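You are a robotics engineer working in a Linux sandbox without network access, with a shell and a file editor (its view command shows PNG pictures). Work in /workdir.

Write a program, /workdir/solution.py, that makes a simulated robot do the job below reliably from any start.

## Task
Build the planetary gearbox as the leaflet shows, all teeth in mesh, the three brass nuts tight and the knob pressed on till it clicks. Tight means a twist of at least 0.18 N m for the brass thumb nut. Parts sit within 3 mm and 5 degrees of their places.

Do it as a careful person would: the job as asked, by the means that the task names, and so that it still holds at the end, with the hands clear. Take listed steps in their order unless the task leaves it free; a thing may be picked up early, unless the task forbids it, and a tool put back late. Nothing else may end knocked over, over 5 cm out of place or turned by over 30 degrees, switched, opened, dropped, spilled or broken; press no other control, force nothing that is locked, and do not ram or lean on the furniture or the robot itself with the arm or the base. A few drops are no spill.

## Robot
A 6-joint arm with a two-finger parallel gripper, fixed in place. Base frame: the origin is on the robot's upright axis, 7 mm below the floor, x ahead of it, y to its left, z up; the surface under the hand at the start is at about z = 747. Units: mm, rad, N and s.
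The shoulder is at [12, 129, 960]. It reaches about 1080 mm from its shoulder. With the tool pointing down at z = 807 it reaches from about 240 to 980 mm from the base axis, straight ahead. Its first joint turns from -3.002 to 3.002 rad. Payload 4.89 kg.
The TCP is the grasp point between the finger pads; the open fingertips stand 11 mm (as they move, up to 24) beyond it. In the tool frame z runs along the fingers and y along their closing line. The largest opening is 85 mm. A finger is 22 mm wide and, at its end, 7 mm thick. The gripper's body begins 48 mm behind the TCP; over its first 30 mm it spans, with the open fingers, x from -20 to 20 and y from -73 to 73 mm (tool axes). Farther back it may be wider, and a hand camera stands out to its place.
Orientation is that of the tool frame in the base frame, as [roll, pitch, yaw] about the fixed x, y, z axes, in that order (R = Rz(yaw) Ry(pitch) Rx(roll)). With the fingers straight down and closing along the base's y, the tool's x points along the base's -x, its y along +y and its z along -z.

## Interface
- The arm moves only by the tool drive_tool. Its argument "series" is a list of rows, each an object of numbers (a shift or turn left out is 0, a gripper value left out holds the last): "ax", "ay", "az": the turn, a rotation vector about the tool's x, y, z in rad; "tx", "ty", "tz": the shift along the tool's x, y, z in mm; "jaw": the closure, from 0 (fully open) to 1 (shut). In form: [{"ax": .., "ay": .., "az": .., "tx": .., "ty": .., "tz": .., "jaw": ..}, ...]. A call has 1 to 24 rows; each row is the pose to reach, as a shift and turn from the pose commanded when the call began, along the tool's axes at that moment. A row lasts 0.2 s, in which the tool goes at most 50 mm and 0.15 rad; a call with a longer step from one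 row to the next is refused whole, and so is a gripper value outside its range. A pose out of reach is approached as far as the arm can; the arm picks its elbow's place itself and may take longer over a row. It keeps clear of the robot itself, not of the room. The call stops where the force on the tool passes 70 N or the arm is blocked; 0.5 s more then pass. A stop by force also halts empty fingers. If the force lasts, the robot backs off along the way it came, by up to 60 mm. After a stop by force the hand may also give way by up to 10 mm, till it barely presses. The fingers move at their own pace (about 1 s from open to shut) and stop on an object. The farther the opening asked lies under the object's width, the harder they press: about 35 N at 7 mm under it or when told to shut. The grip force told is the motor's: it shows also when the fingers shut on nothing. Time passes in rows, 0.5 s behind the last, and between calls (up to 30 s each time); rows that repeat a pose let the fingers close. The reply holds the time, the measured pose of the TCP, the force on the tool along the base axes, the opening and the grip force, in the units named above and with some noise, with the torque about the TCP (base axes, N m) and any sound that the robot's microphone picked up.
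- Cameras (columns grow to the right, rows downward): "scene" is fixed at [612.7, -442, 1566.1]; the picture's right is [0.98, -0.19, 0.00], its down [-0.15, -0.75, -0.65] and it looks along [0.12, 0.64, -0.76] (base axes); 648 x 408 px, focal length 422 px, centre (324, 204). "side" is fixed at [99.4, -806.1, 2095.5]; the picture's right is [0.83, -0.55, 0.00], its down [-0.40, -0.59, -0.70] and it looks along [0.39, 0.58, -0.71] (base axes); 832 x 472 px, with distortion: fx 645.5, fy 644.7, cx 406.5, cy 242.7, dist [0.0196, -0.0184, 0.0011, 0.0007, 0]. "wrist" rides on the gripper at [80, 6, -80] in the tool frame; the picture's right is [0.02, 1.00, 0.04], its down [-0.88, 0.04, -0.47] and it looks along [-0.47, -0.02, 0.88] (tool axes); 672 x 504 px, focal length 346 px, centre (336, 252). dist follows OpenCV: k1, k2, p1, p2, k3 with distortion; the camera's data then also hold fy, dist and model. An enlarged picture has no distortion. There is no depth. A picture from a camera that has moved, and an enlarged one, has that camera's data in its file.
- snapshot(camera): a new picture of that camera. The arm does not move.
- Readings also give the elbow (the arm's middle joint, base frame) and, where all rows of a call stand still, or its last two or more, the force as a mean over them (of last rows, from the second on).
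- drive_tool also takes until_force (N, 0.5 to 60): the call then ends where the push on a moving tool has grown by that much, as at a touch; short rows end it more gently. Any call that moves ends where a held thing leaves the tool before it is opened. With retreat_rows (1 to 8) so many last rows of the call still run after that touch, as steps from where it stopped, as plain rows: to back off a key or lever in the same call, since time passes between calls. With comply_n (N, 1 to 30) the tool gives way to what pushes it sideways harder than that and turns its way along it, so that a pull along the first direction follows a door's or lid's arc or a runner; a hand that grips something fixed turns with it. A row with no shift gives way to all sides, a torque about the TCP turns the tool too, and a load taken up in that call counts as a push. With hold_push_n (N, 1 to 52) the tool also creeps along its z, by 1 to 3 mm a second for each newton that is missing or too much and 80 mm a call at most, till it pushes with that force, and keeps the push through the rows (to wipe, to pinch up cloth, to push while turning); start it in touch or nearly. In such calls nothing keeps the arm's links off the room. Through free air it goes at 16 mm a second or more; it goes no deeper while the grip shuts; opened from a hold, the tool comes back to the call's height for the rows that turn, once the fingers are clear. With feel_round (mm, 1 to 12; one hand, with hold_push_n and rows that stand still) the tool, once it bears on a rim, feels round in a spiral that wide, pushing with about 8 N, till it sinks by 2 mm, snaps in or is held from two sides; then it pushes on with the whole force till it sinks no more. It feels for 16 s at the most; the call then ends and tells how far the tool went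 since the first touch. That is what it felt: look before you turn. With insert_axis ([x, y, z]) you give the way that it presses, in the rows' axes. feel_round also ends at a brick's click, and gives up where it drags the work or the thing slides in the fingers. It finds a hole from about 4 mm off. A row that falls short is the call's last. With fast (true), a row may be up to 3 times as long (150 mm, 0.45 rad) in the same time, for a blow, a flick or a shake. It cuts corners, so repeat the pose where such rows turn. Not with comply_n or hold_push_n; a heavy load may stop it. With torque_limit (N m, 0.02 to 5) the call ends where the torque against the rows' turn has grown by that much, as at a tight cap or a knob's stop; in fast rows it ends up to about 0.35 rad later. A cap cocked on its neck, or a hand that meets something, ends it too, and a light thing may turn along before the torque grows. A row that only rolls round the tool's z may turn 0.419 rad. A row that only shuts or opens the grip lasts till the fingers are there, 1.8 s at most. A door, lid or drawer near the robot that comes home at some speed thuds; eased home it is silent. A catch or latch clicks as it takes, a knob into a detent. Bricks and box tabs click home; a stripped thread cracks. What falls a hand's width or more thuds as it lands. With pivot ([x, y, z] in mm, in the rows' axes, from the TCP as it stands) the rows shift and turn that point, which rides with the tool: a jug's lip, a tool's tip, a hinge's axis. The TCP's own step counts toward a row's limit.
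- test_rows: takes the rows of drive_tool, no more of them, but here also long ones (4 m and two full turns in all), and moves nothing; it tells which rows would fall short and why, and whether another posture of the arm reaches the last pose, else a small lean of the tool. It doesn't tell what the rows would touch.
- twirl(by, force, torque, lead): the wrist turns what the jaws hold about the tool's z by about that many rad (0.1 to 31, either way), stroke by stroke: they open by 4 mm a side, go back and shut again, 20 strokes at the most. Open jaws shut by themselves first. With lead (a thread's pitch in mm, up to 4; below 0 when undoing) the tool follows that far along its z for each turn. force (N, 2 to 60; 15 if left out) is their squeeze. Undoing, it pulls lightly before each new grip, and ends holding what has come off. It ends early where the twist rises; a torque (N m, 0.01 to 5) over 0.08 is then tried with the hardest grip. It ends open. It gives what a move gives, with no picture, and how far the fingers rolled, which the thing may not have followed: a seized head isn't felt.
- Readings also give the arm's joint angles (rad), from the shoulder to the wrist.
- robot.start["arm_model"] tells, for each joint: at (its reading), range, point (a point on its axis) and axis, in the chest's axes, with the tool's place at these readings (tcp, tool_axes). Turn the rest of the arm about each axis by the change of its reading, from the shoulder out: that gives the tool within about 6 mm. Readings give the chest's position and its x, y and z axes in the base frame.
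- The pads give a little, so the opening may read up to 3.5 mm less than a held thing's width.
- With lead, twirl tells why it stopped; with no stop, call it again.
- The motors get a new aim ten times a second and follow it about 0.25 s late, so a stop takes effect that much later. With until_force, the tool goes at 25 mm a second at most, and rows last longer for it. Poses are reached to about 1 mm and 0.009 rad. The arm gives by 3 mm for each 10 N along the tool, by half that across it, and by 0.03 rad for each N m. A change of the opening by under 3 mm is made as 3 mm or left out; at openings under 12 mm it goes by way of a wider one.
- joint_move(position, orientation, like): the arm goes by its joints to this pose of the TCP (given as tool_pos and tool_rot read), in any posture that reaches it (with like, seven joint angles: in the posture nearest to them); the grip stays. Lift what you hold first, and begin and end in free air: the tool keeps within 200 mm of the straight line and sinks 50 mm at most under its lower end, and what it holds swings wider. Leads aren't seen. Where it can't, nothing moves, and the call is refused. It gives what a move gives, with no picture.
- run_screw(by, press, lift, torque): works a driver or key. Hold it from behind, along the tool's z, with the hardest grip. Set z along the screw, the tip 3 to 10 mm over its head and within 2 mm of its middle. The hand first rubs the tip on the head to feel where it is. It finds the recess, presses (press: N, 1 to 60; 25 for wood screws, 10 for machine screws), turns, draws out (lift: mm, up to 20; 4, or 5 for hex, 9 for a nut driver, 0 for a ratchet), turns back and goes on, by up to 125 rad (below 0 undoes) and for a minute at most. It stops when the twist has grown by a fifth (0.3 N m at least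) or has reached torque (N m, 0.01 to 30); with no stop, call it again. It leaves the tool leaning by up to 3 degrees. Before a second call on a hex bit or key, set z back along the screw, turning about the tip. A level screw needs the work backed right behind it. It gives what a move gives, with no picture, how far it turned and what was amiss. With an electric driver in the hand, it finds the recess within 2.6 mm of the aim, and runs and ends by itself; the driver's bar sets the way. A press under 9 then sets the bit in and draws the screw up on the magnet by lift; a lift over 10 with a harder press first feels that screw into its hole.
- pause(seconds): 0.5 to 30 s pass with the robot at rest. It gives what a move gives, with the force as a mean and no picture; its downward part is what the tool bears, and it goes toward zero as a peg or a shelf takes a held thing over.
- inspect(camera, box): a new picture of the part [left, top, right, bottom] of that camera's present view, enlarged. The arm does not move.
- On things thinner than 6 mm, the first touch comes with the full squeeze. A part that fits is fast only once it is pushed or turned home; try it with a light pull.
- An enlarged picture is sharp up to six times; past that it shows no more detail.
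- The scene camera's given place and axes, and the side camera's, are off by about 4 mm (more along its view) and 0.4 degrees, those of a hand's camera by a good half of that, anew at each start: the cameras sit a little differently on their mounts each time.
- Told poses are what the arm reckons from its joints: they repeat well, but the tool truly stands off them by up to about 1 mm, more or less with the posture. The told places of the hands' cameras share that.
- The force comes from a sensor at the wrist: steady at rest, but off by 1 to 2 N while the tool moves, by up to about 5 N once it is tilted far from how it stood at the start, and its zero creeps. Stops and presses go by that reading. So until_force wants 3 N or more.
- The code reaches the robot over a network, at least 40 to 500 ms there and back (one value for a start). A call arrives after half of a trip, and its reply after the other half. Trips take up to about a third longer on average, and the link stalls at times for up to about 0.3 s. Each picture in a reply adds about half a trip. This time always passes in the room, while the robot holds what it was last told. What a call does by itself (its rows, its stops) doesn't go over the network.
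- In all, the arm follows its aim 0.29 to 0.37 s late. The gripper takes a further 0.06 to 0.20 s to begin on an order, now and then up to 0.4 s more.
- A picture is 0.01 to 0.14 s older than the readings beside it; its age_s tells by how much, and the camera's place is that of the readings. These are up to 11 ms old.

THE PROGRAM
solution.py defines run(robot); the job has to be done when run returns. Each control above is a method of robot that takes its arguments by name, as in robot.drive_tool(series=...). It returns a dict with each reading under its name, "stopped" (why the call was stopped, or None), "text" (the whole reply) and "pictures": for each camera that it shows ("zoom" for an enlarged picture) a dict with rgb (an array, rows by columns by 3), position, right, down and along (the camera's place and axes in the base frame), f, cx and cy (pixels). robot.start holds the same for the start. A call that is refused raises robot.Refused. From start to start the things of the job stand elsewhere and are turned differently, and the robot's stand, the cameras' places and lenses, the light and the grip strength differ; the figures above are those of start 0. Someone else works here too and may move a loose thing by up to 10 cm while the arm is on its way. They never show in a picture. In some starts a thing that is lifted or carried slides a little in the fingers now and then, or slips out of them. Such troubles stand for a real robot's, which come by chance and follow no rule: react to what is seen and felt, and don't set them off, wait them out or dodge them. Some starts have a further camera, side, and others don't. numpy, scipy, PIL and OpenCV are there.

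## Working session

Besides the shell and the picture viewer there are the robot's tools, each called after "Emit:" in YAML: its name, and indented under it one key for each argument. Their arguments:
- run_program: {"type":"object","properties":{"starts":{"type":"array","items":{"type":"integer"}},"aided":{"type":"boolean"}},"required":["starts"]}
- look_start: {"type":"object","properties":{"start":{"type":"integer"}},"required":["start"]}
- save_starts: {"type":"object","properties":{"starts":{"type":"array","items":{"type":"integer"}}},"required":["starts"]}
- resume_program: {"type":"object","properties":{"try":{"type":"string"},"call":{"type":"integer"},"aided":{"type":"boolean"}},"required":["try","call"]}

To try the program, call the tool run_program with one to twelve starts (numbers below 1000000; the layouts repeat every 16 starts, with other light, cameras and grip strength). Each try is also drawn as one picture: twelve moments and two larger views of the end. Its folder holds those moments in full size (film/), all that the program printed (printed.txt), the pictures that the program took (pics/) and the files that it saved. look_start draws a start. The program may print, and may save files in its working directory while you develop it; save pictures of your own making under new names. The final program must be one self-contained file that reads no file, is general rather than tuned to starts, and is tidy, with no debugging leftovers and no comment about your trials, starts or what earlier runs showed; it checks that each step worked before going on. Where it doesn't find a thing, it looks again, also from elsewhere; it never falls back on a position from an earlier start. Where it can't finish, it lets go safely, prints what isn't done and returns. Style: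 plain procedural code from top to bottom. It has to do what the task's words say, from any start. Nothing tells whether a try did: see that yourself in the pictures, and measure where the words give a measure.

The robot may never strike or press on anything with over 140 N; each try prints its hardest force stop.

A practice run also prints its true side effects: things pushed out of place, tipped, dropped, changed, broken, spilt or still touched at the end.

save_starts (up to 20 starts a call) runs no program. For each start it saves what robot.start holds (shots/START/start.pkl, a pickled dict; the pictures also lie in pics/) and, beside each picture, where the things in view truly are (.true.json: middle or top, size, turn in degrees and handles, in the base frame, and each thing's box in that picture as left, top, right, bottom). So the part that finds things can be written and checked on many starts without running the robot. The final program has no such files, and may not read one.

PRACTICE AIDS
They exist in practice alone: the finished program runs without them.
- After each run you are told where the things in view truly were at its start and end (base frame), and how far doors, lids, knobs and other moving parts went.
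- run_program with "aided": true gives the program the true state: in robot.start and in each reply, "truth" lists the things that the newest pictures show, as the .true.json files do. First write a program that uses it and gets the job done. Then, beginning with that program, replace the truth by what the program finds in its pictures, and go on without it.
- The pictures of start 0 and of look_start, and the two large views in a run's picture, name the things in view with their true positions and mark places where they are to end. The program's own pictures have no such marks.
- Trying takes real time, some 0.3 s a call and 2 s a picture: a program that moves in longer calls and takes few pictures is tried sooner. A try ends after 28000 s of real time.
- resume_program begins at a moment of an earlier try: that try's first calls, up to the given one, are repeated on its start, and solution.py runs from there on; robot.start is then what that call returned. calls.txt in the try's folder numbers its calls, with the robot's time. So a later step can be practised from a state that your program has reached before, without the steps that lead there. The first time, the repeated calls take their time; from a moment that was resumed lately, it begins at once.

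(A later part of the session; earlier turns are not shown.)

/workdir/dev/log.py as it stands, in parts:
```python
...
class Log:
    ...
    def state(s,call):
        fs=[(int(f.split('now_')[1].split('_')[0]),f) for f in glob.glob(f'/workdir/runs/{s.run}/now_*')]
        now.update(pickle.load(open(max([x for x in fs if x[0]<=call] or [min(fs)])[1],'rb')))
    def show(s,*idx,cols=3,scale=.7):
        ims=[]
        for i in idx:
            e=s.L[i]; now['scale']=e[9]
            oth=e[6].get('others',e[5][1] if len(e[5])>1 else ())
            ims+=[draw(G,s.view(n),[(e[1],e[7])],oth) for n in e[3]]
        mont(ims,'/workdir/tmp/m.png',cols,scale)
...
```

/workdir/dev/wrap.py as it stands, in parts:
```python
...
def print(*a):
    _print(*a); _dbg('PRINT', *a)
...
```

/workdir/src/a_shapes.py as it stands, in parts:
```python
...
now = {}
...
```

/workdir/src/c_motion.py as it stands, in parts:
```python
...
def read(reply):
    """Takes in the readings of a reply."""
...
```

```bash
cd /workdir && sed -n 1,299p src/b_vision.py
```

```text
# ---------------------------------------------------------------- pictures

# Hue in degrees, and how far it may be off.
HUES = {'ring': (228, 25), 'sun': (47, 15), 'planet': (24, 14), 'carrier': (145, 25), 'nut': (41, 22),
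        'bush': (1, 15), 'knob': (279, 25)}


def view_of(picture):
    """A picture with its camera's pose as told."""
    told = np.eye(4)
    told[:3] = np.c_[picture['right'], picture['down'], picture['along'], picture['position']]
    return dict(rgb=picture['rgb'], told=told, pose=told, f=picture['f'], centre=np.array([picture['cx'], picture['cy']]))


def project(view, points):
    local = (np.asarray(points, float) - view['pose'][:3, 3]) @ view['pose'][:3, :3]
    return view['centre'] + view['f'] * local[..., :2] / np.maximum(local[..., 2:], 1)


def on_plane(view, pixels, z):
    """Where the rays through these pixels meet the level z."""
    pixels = (np.asarray(pixels, float) - view['centre']) / view['f']
    rays = np.concatenate([pixels, np.ones_like(pixels[..., :1])], -1) @ view['pose'][:3, :3].T
    return view['pose'][:3, 3] + rays * (z - view['pose'][2, 3]) / np.minimum(rays[..., 2:], -0.05)


def in_frame(view, pixels, margin=3):
    return ((pixels > margin) & (pixels < np.array(view['rgb'].shape[1::-1]) - margin)).all(-1)


def sample(image, pixels):
    pixels = (pixels - 0.5).astype(np.float32)
    return cv2.remap(image, pixels[..., 0], pixels[..., 1], cv2.INTER_LINEAR, borderMode=cv2.BORDER_REPLICATE)


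def coloured(kind, rgb):
    """Which pixels have the colour of this kind of part."""
    hue, depth, light = cv2.split(cv2.cvtColor(rgb.astype(np.float32), cv2.COLOR_RGB2HSV))
    if kind == 'base':
        return (depth < 0.25) & (light > 90)
    return (np.abs(wrap(hue - HUES[kind][0], 360)) < HUES[kind][1]) & (depth > 0.28) & (light > 30)


def covered(view, parts):
    """Which pixels lie within the outline of one of these parts."""
    mask = np.zeros(view['rgb'].shape[:2], np.uint8)
    for part in parts:
        cv2.fillConvexPoly(mask, cv2.convexHull(np.round(project(view, points_of([part]))).astype(np.int32)), 1)
    return mask > 0


def stray_pixels(kind, view):
    """1 where a loose part of this kind may show, 0 where that colour is a built part's, else -1."""
    rgb = cv2.GaussianBlur(view['rgb'].astype(np.float32), (0, 0), 1.2) + 1
    tint, stray = unit(rgb), np.ones(rgb.shape[:2], np.float32)
    for other in ('sun', 'planet', 'nut'):
        own = covered(view, [part for part in now['built'].values() if part[0] == other]) & coloured(other, rgb)
        if own.any() and other != kind:
            hue = cv2.cvtColor(rgb, cv2.COLOR_RGB2HSV)[..., 0]
            own &= np.abs(hue - np.median(hue[own])) < 9
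        stray[own] = 0
    unlike_ground = np.linalg.norm(tint - np.median(tint, axis=(0, 1)), axis=2) > 0.1
    return np.where(coloured(kind, rgb) & unlike_ground, stray, np.float32(-1))


def from_hand(picture):
    """A picture of the hand camera. Its pose is steadier than the readings, so it also tells the tool's."""
    view = view_of(picture)
    now['mounts'].append(inverse(now['reading']) @ view['told'])
    now['mount'] = np.mean(now['mounts'], axis=0)
    now['tool'] = view['told'] @ inverse(now['mount'])
    return dict(view, pose=view['told'] @ now['camera_error'], tool=now['tool'], opening=now['opening'],
                tones=cv2.GaussianBlur(16 * np.sqrt(view['rgb'].astype(np.float32) + 8), (0, 0), 0.9))


def whole_view():
    return from_hand(now['robot'].snapshot(camera='wrist')['pictures']['wrist'])


def look(point, half):
    """An enlarged picture that shows half mm to each side of the point."""
    whole = dict(now['camera'], pose=now['tool'] @ now['mount'] @ now['camera_error'])
    size = np.array(whole['rgb'].shape[1::-1])
    zoom = size[1] * apply(inverse(whole['pose']), point)[2] / (2 * half * whole['f'])
    corner = size / 2 / np.clip(zoom, 1.02, 6)
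    middle = np.clip(project(whole, point), corner, size - corner)
    box = [int(round(v)) for v in np.r_[middle - corner, middle + corner]]
    return from_hand(now['robot'].inspect(camera='wrist', box=box)['pictures']['zoom'])


def look_at(kind, pose, margin=4.0):
    size = max(SHAPES[kind]['radius'], 0.55 * SHAPES[kind]['height']) if kind != 'base' else 80
    return look(middle_of(kind, pose), size * now['scale'] + margin)


# ---------------------------------------------------------------- fitting shapes to pictures

# How far, in mm, each round of a fit looks for an edge.
WIDTHS = (1.5, 1, 0.6, 0.4, 0.3)
# How far, in mm, chamfers and shading may put an edge off.
EDGE_ERROR = 0.18
COLOUR_WEIGHT = 0.0008
# How far a fit may shift a part along x, y, z and turn it about them.
LYING = (5, 5, 0.3, 0.003, 0.003, 0.2)
LEVEL = (10, 10, 20, 0.01, 0.01, 0.2)
LOOSE = (5, 5, 5, 0.2, 0.2, 0.2)
SEATED = (0.7, 0.7, 2, 0.01, 0.01, 0.2)


def fingertip(opening):
    """How far the fingertips stand beyond the TCP."""
    return float(np.interp(opening, [0, 12, 24.5, 36.4, 50.4, 65, 85], [23.8, 24.1, 23.9, 22.8, 20.7, 17.5, 10.7]))


def behind_part(kind, pose, points, eye):
    """Which points this part hides from the eye."""
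    points, eye = (apply(inverse(pose), p) / now['scale'] for p in (points, eye))
    steps = np.r_[np.arange(0.6, 12, 0.5), np.arange(12, 110, 1.5)]
    return inside(SHAPES[kind], points[:, None] + unit(eye - points)[:, None] * steps[:, None]).any(1)


def behind_hand(view, points):
    """Which points the gripper hides from its own camera."""
    points, eye = (apply(inverse(view['tool']), p) for p in (points, view['pose'][:3, 3]))
    ray = points - eye
    way = eye + unit(ray)[:, None] * np.minimum(np.arange(40, 175, 1.5), np.linalg.norm(ray, axis=1)[:, None])[..., None]
    x, y = np.abs(way[..., 0]), np.abs(way[..., 1]) - view['opening'] / 2
    z = way[..., 2] - fingertip(view['opening'])
    pads = (x < 11.7) & (y > -0.3) & (y < 15) & (z < 0.7)
    links = (x < 21) & (y > -3 + 0.6 * (z + 33)) & (y < 18 - 2 * (z + 33)) & (z < -33)
    return (pads | links | (x < 38) & (way[..., 2] < -55)).any(1)


def visible_edges(kind, pose, view, others=(), most=2000):
    """Points and directions of the part's edges that show in this view, in the part's own frame."""
    edges, eye = SHAPES[kind]['edges'], view['pose'][:3, 3]
    sight = apply(inverse(pose), eye) / now['scale'] - edges[:, :3]
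    side, side_before = (sight[:, :2] * edges[:, 6:8]).sum(1), (sight[:, :2] * edges[:, 8:10]).sum(1)
    up, upright = np.abs(sight[:, 2]), edges[:, 10] == 4
    level = np.where(sight[:, 2] > 0, edges[:, 10], 3 - edges[:, 10])
    contour = level == np.select([side < -up, side < 0, side < up], [0, 1, 2], 3)
    edges = edges[np.where(upright, side * side_before < 0, contour | (level == 1) & (side > 0.2 * up))]
    edges = edges[::1 + len(edges) // most]
    points = apply(pose, edges[:, :3] * now['scale'])
    shown = in_frame(view, project(view, points)) & ~behind_hand(view, points)
    for other, other_pose in [(kind, pose), *others]:
        shown[shown] = ~behind_part(other, other_pose, points[shown], eye)
    return edges[shown, :3], edges[shown, 3:6]


def nearest_edges(view, pixels, normals, width):
    """Offset along each normal to the best picture edge within width pixels, and its weight."""
    steps = np.arange(-width - 1, width + 1.01, 0.5)
    line = pixels[:, None] + normals[:, None] * steps[:, None]
    beside = (normals[:, ::-1] * [-1.5, 1.5])[:, None]
    tones = sum(sample(view['tones'], line + k * beside) for k in (-1, 0, 1)) / 3
    slope, steps = np.linalg.norm(tones[:, 2:] - tones[:, :-2], axis=2), steps[2:-2]
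    peak = (slope[:, 1:-1] >= slope[:, 2:]) & (slope[:, 1:-1] > slope[:, :-2])
    best = (slope[:, 1:-1] * peak * np.exp(-0.5 * (steps / (0.6 * width)) ** 2)).argmax(1)
    rows = np.arange(len(best))
    before, at, after = slope[rows, best], slope[rows, best + 1], slope[rows, best + 2]
    offset = steps[best] + np.clip(0.25 * (before - after) / np.minimum(before - 2 * at + after, -1e-6), -0.5, 0.5)
    return offset, peak[rows, best] * np.clip((at - 1.2) / 4, 0, 1)


def adjust(kind, views, model, spread, widths, others=()):
    """Least squares on edges. model(x, view) gives the view, the part's pose and the scale for
    unknowns x, which are expected within spread of 0. Returns x and the share of edges matched."""
    spread = np.array(spread, float)
    x, matched = np.zeros(len(spread)), 0.0
    for width in widths:
        found = []
        for view in views:
            seen, pose, scale = model(x, view)
            points, along = visible_edges(kind, pose, seen, others)
            if len(points) < 15:
                continue
            pixels = project(seen, apply(pose, points * scale))
            normals = unit(project(seen, apply(pose, (points + 0.1 * along) * scale)) - pixels)[:, ::-1] * [1, -1]
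            per_mm = seen['f'] / apply(inverse(seen['pose']), pose[:3, 3])[2]
            span = max(2, round(width * per_mm))
            offset, weight = nearest_edges(view, pixels, normals, span)
            sizes = np.tile([max(0.6, span / 4), max(0.5, EDGE_ERROR * per_mm)], (len(points), 1))
            found.append((view, points, pixels + normals * offset[:, None], normals, np.c_[weight, sizes]))
        if not found:
            return x, 0.0

        def errors(x):
            parts = []
            for view, points, targets, normals, _ in found:
                seen, pose, scale = model(x, view)
                parts.append(((project(seen, apply(pose, points * scale)) - targets) * normals).sum(1))
            return np.concatenate(parts)

        weight, soft, noise = np.concatenate([f[4] for f in found]).T
        error = errors(x)
        slopes = np.array([(errors(x + step) - error) / 1e-4 for step in 1e-4 * np.eye(len(x))]).T
        for _ in range(6):
            trust = weight / (1 + (error / soft) ** 2) / (3.7 * noise) ** 2
            x = x - np.linalg.solve(slopes.T * trust @ slopes + np.diag(spread ** -2),
                                    slopes.T @ (trust * error) + x / spread ** 2)
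            error = errors(x)
        matched = float(np.mean((np.abs(error) < np.maximum(noise, 1.1)) * np.minimum(2 * weight, 1)))
    return x, matched


def fit(kind, pose, views, spread, widths=WIDTHS, others=(), frame=None):
    """Refines a pose. spread is how far it may shift along and turn about the axes of frame."""
    frame = shift(*middle_of(kind, pose)) if frame is None else frame
    local = inverse(frame) @ pose

    def model(x, view):
        return view, frame @ shift(*x[:3]) @ turn(*x[3:]) @ local, now['scale']

    x, matched = adjust(kind, views, model, spread, widths, others)
    return model(x, None)[1], matched


def best_of(fits):
    return max(fits, key=lambda f: f[1])


def features(kind, view, places, step):
    """At a grid of places: cosine and sine of twice the angle of the picture's edges, and the part's colour."""
    pixels = project(view, places)
    blur = 0.4 * step * view['f'] / np.linalg.norm(view['pose'][:3, 3] - places.mean((0, 1)))
    tones = sample(cv2.GaussianBlur(view['tones'], (0, 0), blur), pixels)
    dx, dy = cv2.Sobel(tones, -1, 1, 0) / 8, cv2.Sobel(tones, -1, 0, 1) / 8
    weight = in_frame(view, pixels) / ((dx * dx + dy * dy).sum(2) + np.float32(max(12, 30 * step)))
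    layers = [m.sum(2) * weight for m in (dy * dy - dx * dx, -2 * dx * dy)] + [sample(stray_pixels(kind, view), pixels)]
    return cv2.GaussianBlur(np.dstack(layers), (0, 0), 0.8)


def search(kind, poses, views, reach, others=(), step=0.35, depth=0.0):
    """Slides each of the poses level by up to reach; returns them shifted, the best matching first.
    With a depth they also slide that far up and down, and colour counts besides edges."""
    form, middle = SHAPES[kind], middle_of(kind, poses[0])
    step = max(step, form['radius'] / 90, 0.8 * np.linalg.norm(views[0]['pose'][:3, 3] - middle) / views[0]['f'])
    slide, size = int((reach + depth / 2) / step) + 1, int(1.2 * (form['radius'] + form['height']) / step)
    x, y = np.meshgrid(*[np.arange(-slide - size, slide + size + 1) * step] * 2)
    places = np.dstack([x, y, 0 * x])
    maps = [features(kind, view, middle + places, step) for view in views]
    moves = np.concatenate([places[np.hypot(x, y) < reach + step] + [0, 0, z] for z in np.arange(-depth, depth + step, 2 * step)])

    def level(view, points):
        return (on_plane(view, project(view, points), middle[2]) - middle)[:, :2] / step

    def cells(spots, half):
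        return tuple(np.clip(np.round(spots).astype(int) + half, 0, 2 * half).T[::-1])

    slides, results = [cells(level(view, middle + moves), slide) for view in views], []
    for pose in poses:
        score = np.zeros(len(moves))
        for view, seen, slid in zip(views, maps, slides):
            points, along = visible_edges(kind, pose, view, others, 250 if depth else 500)
            spots, ahead = (level(view, apply(pose, p * now['scale'])) for p in (points, points + 0.1 * along))
            angles = 2 * np.arctan2(*(ahead - spots).T[::-1])
            stencil = np.zeros((2 * size + 1, 2 * size + 1, 3), np.float32)
            np.add.at(stencil, cells(spots, size), np.c_[np.cos(angles), np.sin(angles), np.ones(len(angles))])
            stencil /= np.maximum(stencil[..., 2:], 1) * (np.count_nonzero(stencil[..., 2]) + 40)
            stencil[..., 2] = 0
            if depth:
                stencil[..., 2][cells(level(view, apply(pose, form['bulk'] * now['scale'])), size)] = COLOUR_WEIGHT
            score += cv2.matchTemplate(seen, stencil, cv2.TM_CCORR)[slid]
        results.append((score.max(), shift(*moves[score.argmax()]) @ pose))
    return [pose for _, pose in sorted(results, key=lambda r: -r[0])]


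def turns_of(kind, pose, step=0.8):
    """The pose turned about the part's axis through one period, in steps of step mm at its rim."""
    form = SHAPES[kind]
    count = int(np.ceil(form['period'] * min(form['radius'], 60) / step))
    return [pose @ turn(z=a) for a in wrap(np.arange(count) * form['period'] / count, form['period'])]


def locate(kind, pose, views, reach, spread, others=(), step=0.8):
    """Finds a part of unknown turn near the pose."""
    guesses = search(kind, turns_of(kind, pose, step), views, reach, others)
    if reach > 5:
        guesses = search(kind, turns_of(kind, guesses[0], step), views, 4, others)
    return best_of(fit(kind, guess, views, spread, others=others) for guess in guesses[:3 if kind == 'sun' else 1])


def locate_tumbled(kind, point, views, others):
    """Finds a part that lies near the point in any attitude. Returns the likeliest fits."""
    form, poses, apart_by = SHAPES[kind], [], np.radians(12)
    step = max(form['radius'], form['height'] / 2) / 14
    for tilt in np.arange(0, 3.2 if kind in COMPACT else 1.1, apart_by):
        for yaw in np.linspace(0, 2 * np.pi, int(2 * np.pi * abs(np.sin(tilt)) / apart_by) + 1, endpoint=False):
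            pose = turn(z=yaw) @ turn(y=tilt)
            poses += turns_of(kind, shift(*point - middle_of(kind, pose)) @ pose, 1.7 * step)
    fits = []
    for guess in search(kind, poses, views, 12 + 3 * step, step=step, depth=12 + 3 * step):
        if len(fits) < 6 and points_of([(kind, guess)])[:, 2].min() > now['bench'] - 3 - 2 * step:
            guess = fit(kind, guess, views, LOOSE, step * np.array([3, 2.5, 2, 1.5, 1, 1]), others)[0]
            fits.append(locate(kind, guess, views, 1, LOOSE, others))
    return fits
```

```bash
cd /workdir && cat > /tmp/a.py <<'E'
exec(open('/workdir/dev/log.py').read())
L=Log('025_start101'); L.state(60); L.show(132,134,160,161,cols=2,scale=.9)
print(now['scale'], now['camera_error'][:3,3])
E
python3 /tmp/a.py; grep -n "calibrate" runs/025_start101/trace.txt | cut -c1-200 | tail -8; cat src/d_find.py | sed -n 1,338p
```

```text
1.0515104271189755 [ 0.87  1.79 -2.73]
2:#3 t8.3 drive travel<calibrate<_g [632.9, 335.3, 882.5] y-2.613 F[0.7, 0.9, 1.5] M[-0.14, 0.11, 0.02] op85.3 g0.0  
18:#5 t17.6 drive travel<calibrate<_g [635.1, 357.7, 858.9] y2.17 F[1.6, 0.5, 0.8] M[-0.08, 0.22, 0.02] op85.3 g0.1  
24:#7 t23.6 drive travel<calibrate<_g [591.5, 320.9, 858.8] y-2.609 F[1.0, 1.1, 0.0] M[-0.12, 0.14, -0.03] op85.3 g0.0  
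30:#9 t29.6 drive travel<calibrate<_g [647.7, 330.6, 857.1] y-1.112 F[1.2, 0.3, 0.4] M[-0.05, 0.18, -0.01] op85.3 g0.2  
36:> #10 t29.6 calibrate (True, np.float64(1.0515), np.float64(746.59), array([ 0.868,  1.795, -2.727]), array([ 0.001, -0.003, -0.002]))


# ---------------------------------------------------------------- finding the parts

COUNTS = {'base': 1, 'ring': 1, 'carrier': 1, 'knob': 1, 'bush': 1, 'planet': 3, 'sun': 1, 'nut': 3}
PLAN_STEP, PLAN_LEVEL = 1.5, 15
FARTHEST = 1120
MATCH = 0.55


def round_mean(image, outer, inner=0.0):
    """The mean over a disc or a ring round each pixel."""
    distance = np.hypot(*np.mgrid[-int(outer):int(outer) + 1, -int(outer):int(outer) + 1])
    kernel = (distance >= inner) & (distance <= outer)
    return cv2.filter2D(image.astype(np.float32), -1, (kernel / kernel.sum()).astype(np.float32))


def plan_of(view):
    """The picture as a plan of the bench: how much each place stands out, how its edges run, and
    whether it is bare wood."""
    x, y = np.meshgrid(*[np.arange(-320, 320) * PLAN_STEP] * 2)
    points = on_plane(view, view['centre'] * [1, 0.7], now['bench'] + PLAN_LEVEL) + np.dstack([x, y, 0 * x])
    pixels = project(view, points)
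    rgb = sample(view['rgb'], pixels)
    hidden = behind_hand(view, points[4::8, 4::8].reshape(-1, 3)).reshape(80, 80)
    shown = in_frame(view, pixels) & ~hidden.repeat(8, 0).repeat(8, 1)
    smooth = cv2.GaussianBlur(rgb.astype(np.float32), (0, 0), 0.7)
    ground = cv2.resize(cv2.medianBlur(np.ascontiguousarray(rgb[::4, ::4]), 19), rgb.shape[:2])
    tones = np.log(smooth + 25)
    odd = np.minimum(np.linalg.norm(tones - np.log(ground + np.float32(25)), axis=2) / 0.7, 1)
    dx, dy = cv2.Sobel(tones, -1, 1, 0) / 8, cv2.Sobel(tones, -1, 0, 1) / 8
    grain = np.dstack([m.sum(2) for m in (dx * dx + dy * dy, dx * dx - dy * dy, 2 * dx * dy)])
    hue, depth, light = cv2.split(cv2.cvtColor(smooth, cv2.COLOR_RGB2HSV))
    warm = shown & (np.abs(wrap(hue - 35, 360)) < 40) & (light > 40)
    bare = warm & (depth > 0.62 * np.percentile(np.r_[depth[warm], 0], 70)) & (odd < 0.65)
    return dict(points=points, rgb=rgb, shown=shown, odd=odd, bare=bare, grain=grain / (grain[..., :1] + 0.01))


def spots(kind, plan):
    """Places in the plan where a part of this kind may lie, the likeliest first."""
    radius = SHAPES[kind]['radius'] * now['scale'] / PLAN_STEP
    colour = coloured(kind, plan['rgb']) & plan['shown']
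    if kind == 'ring':
        score = round_mean(colour, 1.02 * radius, 0.78 * radius) - round_mean(colour, 0.65 * radius)
    elif kind == 'base':
        score = round_mean(colour, 0.7 * radius) - round_mean(colour, 0.95 * radius, 0.72 * radius) - 0.25
    elif kind == 'carrier':
        score = round_mean(colour, radius) + 0.6 * round_mean(colour, 0.45 * radius, 0.2 * radius)
    else:
        grain = round_mean(plan['grain'], 1.15 * radius)
        curved = grain[..., 0] - np.hypot(grain[..., 1], grain[..., 2])
        alone = round_mean(plan['odd'], radius) - round_mean(plan['odd'], 1.8 * radius, 1.2 * radius)
        score = cv2.GaussianBlur(round_mean(colour, 0.85 * radius) ** 2 * (curved + 0.6 * alone), (0, 0), radius / 4)
    peaks = (score == cv2.dilate(score, np.ones((2 * int(radius) + 1,) * 2))) & (score > 0.4)
    # Unlike the leaflet's drawings, a real part has wood round it.
    peaks &= round_mean(plan['bare'] - 0.3 * plan['shown'], radius + 18, radius + 4) > 0
    taken = [(middle_of(*thing), SHAPES[thing[0]]['radius'] + 4) for thing in things() if thing[0] in COMPACT]
    found = []
    for point in plan['points'][peaks][np.argsort(-score[peaks])]:
        if apart(point, now['shoulder']) < FARTHEST and all(apart(point, other) > room for other, room in taken):
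            found.append(point)
            taken.append((point, radius * PLAN_STEP))
    return found


def spot_on_work(kind, views):
    """Where these views of the work agree on a patch of the part's colour, or None."""
    points, score = apply(now['base'], np.mgrid[-120:121:3, -120:121:3, 20:75:3].T).reshape(-1, 81, 3), 0
    for view in views:
        stray = np.maximum(stray_pixels(kind, view), 0)
        if kind not in ('ring', 'carrier', 'knob'):
            stray *= cv2.erode(covered(view, [now['built']['base']]).astype(np.uint8), np.ones((9, 9)))
        blur = 0.8 * SHAPES[kind]['radius'] * view['f'] / np.linalg.norm((view['pose'] - now['base'])[:3, 3])
        score += sample(cv2.GaussianBlur(stray, (0, 0), blur, borderType=cv2.BORDER_CONSTANT), project(view, points))
    return points.reshape(-1, 3)[score.argmax()] if score.max() > 0.1 * len(views) else None


def forget(part):
    now['loose'] = [thing for thing in now['loose'] if thing is not part]


def missing():
    kinds = [kind for kind, _ in things()]
    return [kind for kind, count in COUNTS.items() if kinds.count(kind) < count]


def standing(point, yaw=0.0):
    """The pose of a part that stands upright on the bench at this point."""
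    return shift(*point[:2], now['bench']) @ turn(z=yaw)


def looks_right(kind, pose, views):
    """Whether the fitted part has room there and has its colour, and a bush is not some other kit's thumb nut."""
    if kind == 'base':
        return True
    bulk, others = apply(pose, SHAPES[kind]['bulk'] * now['scale']), beside(pose[:3, 3])
    clash = sum(inside(SHAPES[other], apply(inverse(at), bulk) / now['scale']).mean() for other, at in others)
    colour = np.mean([coloured(kind, sample(view['rgb'], project(view, bulk)[None])) for view in views])
    if clash > 0.06 or bulk[:, 2].min() < now['bench'] - 3 or colour < 0.4:
        return False
    if kind != 'bush':
        return True
    as_nut = best_of(locate('nut', guess, views, 4, LOOSE, others) for guess in (pose, standing(pose[:3, 3])))
    return as_nut[1] < fit(kind, pose, views, LOOSE, others=others)[1]


def recognise(kind, point, view):
    """The pose of the part, if this close view of the spot shows one of this kind standing there."""
    others = beside(point)
    if kind == 'carrier':
        point = on_plane(view, project(view, point), point[2] - 8)
    pose = locate(kind, standing(point), [view], 18, LYING, others, 2.5 if kind == 'base' else 0.8)[0]
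    pose, matched = fit(kind, pose, [view], LYING, others=others)
    return pose if matched > (0.4 if kind == 'base' else MATCH) and looks_right(kind, pose, [view]) else None


def something_at(kind, point, view):
    """Whether a good deal of the part's colour shows near the point."""
    x, y = np.meshgrid(*[np.linspace(-2, 2, 41) * SHAPES[kind]['radius']] * 2)
    stray = sample(stray_pixels(kind, view), project(view, point + np.dstack([x, y, 0 * x]))) > 0
    return round_mean(stray, 10)[10:-10, 10:-10].max() > (0.45 if kind in COMPACT else 0.2)


def examine(kind, point):
    """The pose of the part, if views from three sides show one of this kind near the point, lying any way up."""
    views = []
    for swivelled in (1.1, -1.1, 0):
        hover(point, 145, swivelled)
        views.append(look(point, SHAPES[kind]['radius'] + 25))
    for pose, matched in sorted(locate_tumbled(kind, point, views, beside(point)), key=lambda f: -f[1]):
        if matched > 0.48 and looks_right(kind, pose, views):
            return pose
    return None


def note(kind, pose):
    if pose is not None:
        now['loose'].append((kind, pose))


def viewpoints(near):
    """Moves the hand from one view of the bench to the next: first by the place near, if there is
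    one, then all over. Tells for each whether to expect parts that have fallen over."""
    if near is not None:
        for height, swivelled in ((170, 0), (330, 0), (220, 1.2), (220, -1.2)):
            hover(near, height, swivelled)
            yield True
    for lap, (pans, radii) in enumerate((((0.05, -0.5, -0.55, 0.05, 0.65, 0.55), (560, 500, 790, 790, 790, 500)),
                                         ((0.85, 0.35, -0.25, -0.8, -0.3, 0.4), (660, 700, 700, 660, 400, 400)))):
        for pan, radius in zip(pans, radii):
            point = now['shoulder'] * [1, 1, 0] + radius * heading(pan) + [0, 0, now['bench'] + 350]
            travel(hand(point, pan, 0.1 if radius > 600 else 0), 85 * lap)
            yield lap > 0 or near is not None


def search_work():
    """Measures the work anew and looks on it for parts that are missing."""
    views = measure_base()
    for kind in missing() if views else ():
        point = spot_on_work(kind, views)
        if point is not None:
            note(kind, examine(kind, point))


def find_missing(near=None):
    """Looks round till every part of the kit is accounted for."""
    examined, by_work = [], near is not None and apart(near, now['base'][:3, 3]) < 150
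    if by_work:
        search_work()
    for number, tumbled in enumerate(viewpoints(near) if missing() else ()):
        plan, doubtful = plan_of(whole_view()), []
        for kind in missing():
            for point in spots(kind, plan)[:2 + COUNTS[kind]]:
                if kind not in missing():
                    break
                view = look(point, SHAPES[kind]['radius'] + 25)
                pose = recognise(kind, point, view)
                note(kind, pose)
                if pose is None and tumbled and something_at(kind, point, view):
                    doubtful.append((kind, point))
        for kind, point in doubtful:
            if kind in missing() and sum(apart(point, other) < 15 for other in examined) < 1 + number // 8:
                examined.append(point)
                note(kind, examine(kind, point))
        if missing() and number == 1 and near is not None and not by_work:
            search_work()
        if not missing():
            return


def find(kind):
    """Takes the hand over a loose part of this kind and measures it. Returns it as (kind, pose), or None."""
    for _ in range(5):
        if not any(other == kind for other, _ in now['loose']):
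            find_missing(now['base'][:3, 3])
        known = [thing for thing in now['loose'] if thing[0] == kind]
        if not known:
            return None
        part = min(known, key=lambda thing: apart(thing[1][:3, 3], now['base'][:3, 3]))
        point = middle_of(*part)
        hover(point, 115)
        forget(part)
        view = look(point, SHAPES[kind]['radius'] + 22)
        pose, matched = locate(kind, part[1], [view], 10, LYING, beside(point))
        if matched < 0.7:
            pose = examine(kind, point) if something_at(kind, point, view) else None
        if pose is not None:
            note(kind, pose)
            return now['loose'][-1]
        find_missing(point)
    return None


def calibrate(ring):
    """Finds the hand camera's true seat, the kit's scale and the bench's height from views of the ring."""
    views, rings, facing = [], [], outward(ring[:3, 3])
    for yaw, lean, height in ((0, 0, 140), (-1.5, 0, 105), (0, 0.35, 105), (1.5, 0, 105)):
        point = ring[:3, 3] + [0, 0, height] - (15 + 130 * lean) * heading(facing + yaw)
        travel(within_reach(hand(point, facing + yaw, lean), 25), 85)
        views.append(look_at('ring', ring, 8 if views else 25))
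        ray = ring[:3, 3] - views[-1]['pose'][:3, 3]
        guess = search('ring', [shift(*share * ray) @ ring for share in (0, -0.03, 0.03)], views[-1:], 25)[0]
        shares = np.arange(-0.04, 0.041, 0.02) if rings else np.arange(-0.14, 0.141, 0.02)
        ring, matched = best_of(locate('ring', shift(*share * ray) @ guess, views[-1:], 14, LEVEL, step=1.6) for share in shares)
        if matched < MATCH:
            return False
        rings.append(ring)
    return reconcile(views, rings)


def reconcile(views, rings):
    """Finds the camera error and the scale at which the rings measured in these views coincide."""
    cameras = [view['told'] for view in views]
    slopes = [np.c_[-camera[:3, :3], np.eye(3), (camera - ring)[:3, 3]] for camera, ring in zip(cameras, rings)]
    rough = np.linalg.lstsq(np.concatenate(slopes + [0.1 * np.eye(3, 7)]),
                            np.concatenate([camera[:3, 3] for camera in cameras] + [np.zeros(3)]), rcond=None)[0]

    def model(x, view):
        seen = dict(view, pose=view['told'] @ shift(*x[:3] + rough[:3] * [1, 1, 0]) @ turn(*x[3:6]))
        return seen, shift(*x[6:9] + rough[3:6]) @ turn(z=yaw_of(rings[0])) @ turn(*x[9:12]), x[12] + rough[6]

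    now['scale'] = float(np.clip(rough[6], 0.8, 1.2))
    x, matched = adjust('ring', views, model, [2.5, 2.5, 3.5] + [0.005] * 3 + [5, 5, 5, 0.002, 0.002, 0.05, 0.03],
                        (3, 2.5, 2, 1.5, 1, 0.6, 0.5))
    seen, ring, scale = model(x, views[0])
    if matched < 0.7:
        now['scale'] = 1.0
        return False
    now.update(camera_error=inverse(seen['told']) @ seen['pose'], bench=ring[2, 3], scale=scale, loose=[('ring', ring)])
    return True


def mounted(but=None):
    """The parts that are built on the base, leaving out the one of the step but."""
    return [part for step, part in now['built'].items() if step not in ('base', but)]


def move_work(base):
    """Takes note of a new pose of the base, with all that is built on it."""
    base = shift(*base[:3, 3]) @ turn(z=yaw_of(base))
    change = base @ inverse(now.get('base', base))
    now['built'] = {step: (kind, change @ pose) for step, (kind, pose) in now['built'].items()}
    now['base'], now['built']['base'] = base, ('base', base)


def measure_base():
    """Measures the base from three sides, looking round for it if it has moved. Returns the wide views, or None."""
    for height in (220, 330, None):
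        views = []
        for swivelled in (1.1, -1.1, 0):
            hover(now['base'][:3, 3], 145 if missing() else 105, swivelled)
            views += [look_at('base', now['base'], 45 if missing() else 15), look(apply(now['base'], [0, 0, 35]), 50)]
        fits = []
        for _ in range(4):
            move_work(now['base'] @ turn(z=np.pi / 2))
            base, matched = fit('base', now['base'], views, LYING, (4, 2.5) + WIDTHS, mounted())
            move_work(base if matched > 0.45 else now['base'])
            if ('planet', 0) in now['built']:
                matched += locate(*now['built']['planet', 0], views[1::2], 1, SEATED, mounted(('planet', 0)))[1] / 2
            fits.append((base, matched))
        move_work(best_of(fits)[0])
        if min(fit('base', now['base'], [view], LYING, (0.5,), mounted())[1] for view in views[::2]) > 0.45:
            measure_gears()
            return views[::2]
        if height:
            hover(now['base'][:3, 3], height)
            turned = [now['base'] @ turn(z=angle) for angle in np.radians(np.arange(-45, 45, 2))]
            move_work(search('base', turned, [look(now['base'][:3, 3], 200)], 110)[0])
    return None


def check_base():
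    """Follows small shifts of the base; returns whether it still stands about where it was measured."""
    parts = mounted() + ([(now['held'][0], now['tool'] @ now['held'][1])] if now['held'] else [])
    base, matched = fit('base', now['base'], [look_at('base', now['base'], 15)], LYING, (3, 2) + WIDTHS, parts)
    if matched > 0.45 and np.abs(points_of([('base', base)]) - points_of([('base', now['base'])]))[:, :2].max() > 0.8:
        move_work(shift(z=now['base'][2, 3] - base[2, 3]) @ base)
    return matched > 0.45


def measure_gears():
    """Measures anew how ring and sun stand, as long as other gears still have to mesh with them."""
    for gear in ('ring', 0), ('sun', 0):
        if gear in now['built'] and ('planet', 2) not in now['built']:
            kind, before = now['built'][gear]
            after, matched = locate(kind, before, [look_at(kind, before, 6)], 1, SEATED, mounted(gear) + [now['built']['base']])
            now['built'][gear] = kind, after if matched > MATCH else before


def get_bearings(robot):
    """Takes in the robot's build, calibrates the hand camera and finds the whole kit."""
    now.update(gripped_at=0.0)
    start = read(robot.start)
    model = start['arm_model']
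    points, axes = np.array(model['point']), np.array(model['axis'])
    links = np.diff(points, axis=0)
    wrist = points[5] + axes[5] * (links[5] @ axes[5])
    camera = view_of(start['pictures']['wrist'])
    now.update(
        robot=robot, aim=now['tool'], camera=camera, mount=inverse(now['tool']) @ camera['told'], mounts=[],
        camera_error=np.eye(4), scale=1.0, bench=NOMINAL_BENCH, built={}, loose=[], held=None, clicked=False,
        shoulder=points[0] + start['chest position'],
        arm=dict(length=np.linalg.norm(np.cross(links[2:4], axes[1]), axis=1).sum(), aside=(wrist - points[0]) @ axes[1],
                 wrist=abs(links[5] @ axes[5]), hand=np.linalg.norm(model['tcp'] - wrist)))
    for _ in viewpoints(None):
        for _ in range(3):
            places = spots('ring', plan_of(whole_view()))
            if not places:
                break
            if calibrate(standing(places[0])):
                find_missing()
                now['sites'] = [pose[:3, 3] for _, pose in now['loose']]
                for base in [thing for thing in now['loose'] if thing[0] == 'base']:
                    forget(base)
                    move_work(base[1])
                return 'base' in now['built'] and bool(measure_base())
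            hover(places[0], 300)
    return False
```

View /workdir/tmp/m.png

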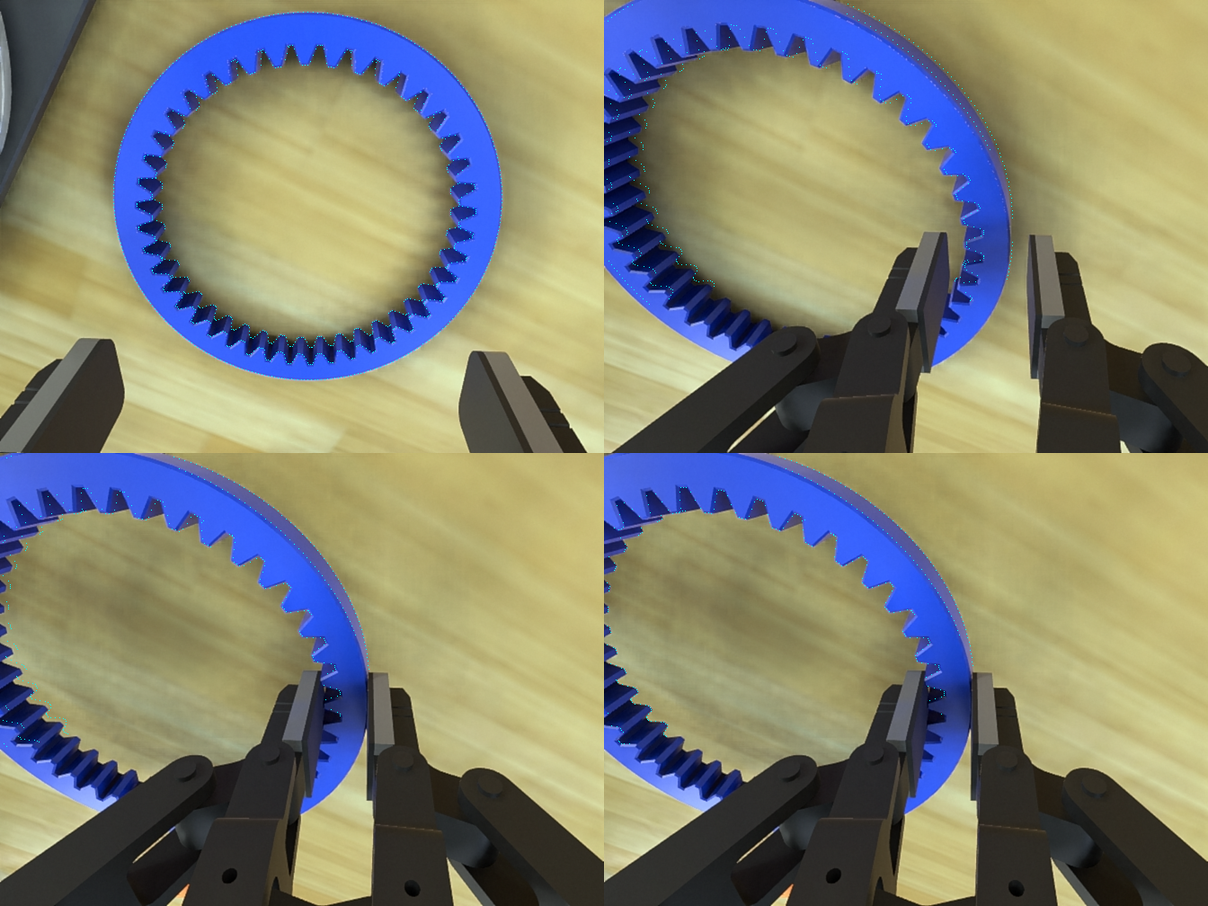

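```bash
cd /workdir && grep -n "STUD_CIRCLE\|^FLOOR\|NOMINAL" src/a_shapes.py | head -5; for d in runs/0*; do [ -f $d/trace.txt ] && l=$(grep -m1 "calibrate (True" $d/trace.txt | sed 's/np.float64//g; s/array//g' | cut -d' ' -f5- ) && [ -n "$l" ] && s=${d##*start} && echo "$((s%16)) $(basename $d) $l"; done | sort -n | cut -c1-130
```

```text
14:STUD_CIRCLE = 40.5
15:FLOOR, RIM, SHOULDER, STUD_TOP = 17.8, 21.8, 40.8, 59.5
20:NOMINAL_BENCH = 742.0
135:    studs = [STUD_CIRCLE * heading(2 * np.pi * k / 3)[:2] for k in range(3)]
139:    arm += list(np.linspace((18.06, 9.95), (STUD_CIRCLE, 9.95), 8, endpoint=False))
0 010_start32 (True, (0.9341), (747.23), ([-1.171, -1.157,  3.237]), ([-0.   ,  0.005, -0.001]))
0 013_start0 (True, (0.9464), (747.46), ([ 0.37 ,  0.494, -3.536]), ([ 0.001, -0.004,  0.005]))
1 011_start49 (True, (1.065), (746.85), ([-0.18 , -0.322,  0.159]), ([-0.001,  0.001, -0.   ]))
1 013_start1 (True, (1.0618), (745.19), ([-0.41 , -0.516,  0.467]), ([-0.001,  0.002,  0.002]))
1 018_start49 (True, (1.0737), (746.8), ([-0.155, -0.249, -1.559]), ([-0.001,  0.   ,  0.   ]))
2 010_start34 (True, (0.956), (746.23), ([-2.074, -0.579,  0.669]), ([-0.001,  0.009, -0.012]))
2 011_start50 (True, (0.9431), (745.94), ([ 1.622, -0.908,  0.257]), ([-0.002, -0.001,  0.004]))
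2 012_start2 (True, (0.9397), (745.64), ([-0.024, -0.332, -0.671]), ([ 0.005,  0.002, -0.007]))
2 013_start2 (True, (0.9448), (746.38), ([ 0.765,  0.545, -2.624]), ([ 0.007, -0.003, -0.001]))
2 018_start34 (True, (0.9527), (746.1), ([-1.521, -0.726,  1.471]), ([-0.001,  0.007, -0.009]))
3 011_start51 (True, (0.9194), (739.42), ([-2.968, -1.647, -0.631]), ([ 0.001,  0.002, -0.005]))
3 012_start3 (True, (0.9205), (739.27), ([-0.457, -3.566,  1.976]), ([-0.007, -0.001, -0.002]))
3 013_start3 (True, (0.9257), (739.43), ([-0.612, -3.639,  0.661]), ([-0.007, -0.   , -0.003]))
4 011_start52 (True, (0.9506), (741.15), ([-0.117, -1.483, -4.823]), ([-0.002,  0.   ,  0.   ]))
4 012_start4 (True, (0.9633), (741.94), ([-3.461, -2.34 ,  1.323]), ([ 0.002,  0.004, -0.007]))
4 013_start52 (True, (0.9504), (740.82), ([-0.162, -1.572, -4.434]), ([-0.002,  0.001, -0.001]))
4 018_start4 (True, (0.9613), (741.9), ([-2.963, -2.407,  1.875]), ([ 0.001,  0.002, -0.005]))
4 025_start100 (True, (0.9546), (741.98), ([ 0.442, -2.326, -2.732]), ([ 0.003,  0.001, -0.002]))
5 011_start53 (True, (1.0194), (747.59), ([ 0.587, -3.454,  4.18 ]), ([-0.   , -0.002,  0.004]))
5 012_start5 (True, (1.0195), (746.93), ([ 2.561, -2.004, -0.043]), ([0.   , 0.001, 0.001]))
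5 013_start53 (True, (1.0213), (747.37), ([ 0.417, -3.487,  4.074]), ([-0.   , -0.001,  0.001]))
5 018_start5 (True, (1.0198), (746.87), ([ 2.541, -1.991, -0.046]), ([0.   , 0.001, 0.001]))
5 025_start101 (True, (1.0515), (746.59), ([ 0.868,  1.795, -2.727]), ([ 0.001, -0.003, -0.002]))
5 025_start53 (True, (1.0173), (747.43), ([ 0.464, -3.608,  4.824]), ([-0.   , -0.001,  0.003]))
6 011_start54 (True, (1.0555), (732.44), ([ 0.601, -2.803, -1.195]), ([-0.003,  0.004,  0.002]))
6 012_start6 (True, (1.0559), (731.82), ([-1.245, -1.659, -0.694]), ([0.001, 0.001, 0.   ]))
6 013_start6 (True, (1.0577), (732.54), ([-1.248, -1.194, -1.642]), ([0.002, 0.   , 0.002]))
6 025_start102 (True, (1.0461), (731.86), ([-0.805, -3.498,  7.052]), ([-0.005,  0.   , -0.004]))
7 011_start55 (True, (0.965), (736.56), ([-0.748, -3.781,  5.757]), ([ 0.003,  0.002, -0.003]))
7 012_start7 (True, (0.9761), (737.67), ([ 0.264, -1.754,  0.495]), ([ 0.003, -0.002, -0.002]))
7 013_start7 (True, (0.9757), (737.59), ([ 0.519, -1.847,  0.692]), ([ 0.002, -0.003, -0.001]))
7 018_start7 (True, (0.9698), (737.3), ([ 1.158, -1.97 ,  2.296]), ([ 0.001, -0.005,  0.003]))
7 025_start103 (True, (0.962), (737.81), ([-1.397,  0.359,  2.937]), ([-0.002,  0.003, -0.004]))
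7 025_start7 (True, (0.9721), (737.63), ([ 1.339, -1.8  ,  1.439]), ([ 0.002, -0.006,  0.003]))
8 010_start40 (True, (0.966), (746.83), ([-0.118, -2.08 ,  1.774]), ([-0.002,  0.001,  0.005]))
8 018_start40 (True, (0.9656), (746.96), ([ 0.306, -2.081,  1.759]), ([-0.002, -0.001,  0.007]))
8 025_start104 (True, (0.9744), (748.29), ([-0.324,  1.655, -0.173]), ([0.001, 0.001, 0.   ]))
9 011_start57 (True, (0.9587), (732.12), ([ 1.52 , -0.058,  3.555]), ([0.001, 0.005, 0.001]))
9 012_start9 (True, (0.9593), (730.55), ([-0.566, -3.205, -4.502]), ([ 0.002,  0.001, -0.007]))
9 013_start9 (True, (0.9598), (730.41), ([-0.658, -3.138, -4.547]), ([ 0.002,  0.001, -0.008]))
9 025_start105 (True, (0.9592), (732.97), ([-1.888, -2.837,  1.075]), ([-0.002,  0.004, -0.009]))
10 011_start58 (True, (1.0306), (737.16), ([-1.078, -2.35 , -0.383]), ([-0.003,  0.004, -0.001]))
10 012_start10 (True, (1.0472), (737.5), ([ 0.482, -1.154, -3.563]), ([ 0.   ,  0.001, -0.003]))
10 013_start10 (True, (1.0451), (737.32), ([ 0.691, -1.377, -2.973]), ([-0.   ,  0.   , -0.001]))
10 018_start58 (True, (1.031), (737.13), ([-1.   , -2.339, -0.435]), ([-0.003,  0.003, -0.001]))
10 025_start106 (True, (1.0353), (737.07), ([ 1.134, -2.119, -0.103]), ([-0.001, -0.003,  0.002]))
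10 025_start58 (True, (1.032), (737.15), ([-1.054, -2.3  , -0.727]), ([-0.003,  0.004, -0.001]))
11 011_start59 (True, (1.0358), (730.26), ([ 2.76 , -4.222, -1.958]), ([0.004, 0.001, 0.002]))
11 012_start11 (True, (1.0359), (730.76), ([0.472, 0.715, 1.403]), ([0.001, 0.001, 0.   ]))
11 018_start11 (True, (1.042), (730.99), ([ 0.357,  1.069, -0.117]), ([0.002, 0.001, 0.   ]))
12 010_start44 (True, (1.0313), (741.3), ([-1.317, -0.299, -2.13 ]), ([0.002, 0.006, 0.004]))
12 013_start12 (True, (1.0292), (740.98), ([-0.893,  0.856, -3.639]), ([-0.003,  0.005, -0.004]))
12 018_start44 (True, (1.0344), (741.27), ([-1.582, -0.39 , -2.785]), ([0.002, 0.007, 0.003]))
12 025_start44 (True, (1.0335), (741.36), ([-1.436, -0.228, -2.681]), ([0.002, 0.006, 0.002]))
13 009_start13 (True, (0.9678), (734.43), ([ 0.369, -1.206,  5.136]), ([-0.   ,  0.   , -0.001]))
13 012_start13 (True, (0.9618), (734.8), ([ 0.613, -1.316,  6.179]), ([-0.001, -0.001,  0.001]))
13 018_start13 (True, (0.9701), (734.86), ([-0.372, -0.739,  4.208]), ([ 0.001,  0.004, -0.005]))
14 012_start14 (True, (1.0015), (736.91), ([-1.157, -4.001,  1.983]), ([ 0.004, -0.   , -0.001]))
14 013_start62 (True, (1.0117), (737.3), ([-3.395, -0.537, -0.236]), ([ 0.   , -0.004,  0.004]))
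14 018_start14 (True, (1.0089), (737.43), ([-0.834, -3.662, -0.181]), ([ 0.004, -0.002, -0.001]))
15 011_start63 (True, (0.9269), (738.55), ([ 0.645, -2.623,  2.353]), ([-0.002, -0.004,  0.002]))
15 012_start15 (True, (0.9182), (739.1), ([-0.537, -0.93 ,  8.183]), ([-0.002,  0.003, -0.005]))
15 018_start63 (True, (0.9295), (738.28), ([ 0.743, -2.595,  1.999]), ([-0.001, -0.005,  0.003]))
15 025_start63 (True, (0.9228), (738.36), ([ 0.759, -2.445,  3.377]), ([-0.001, -0.005,  0.004]))
```

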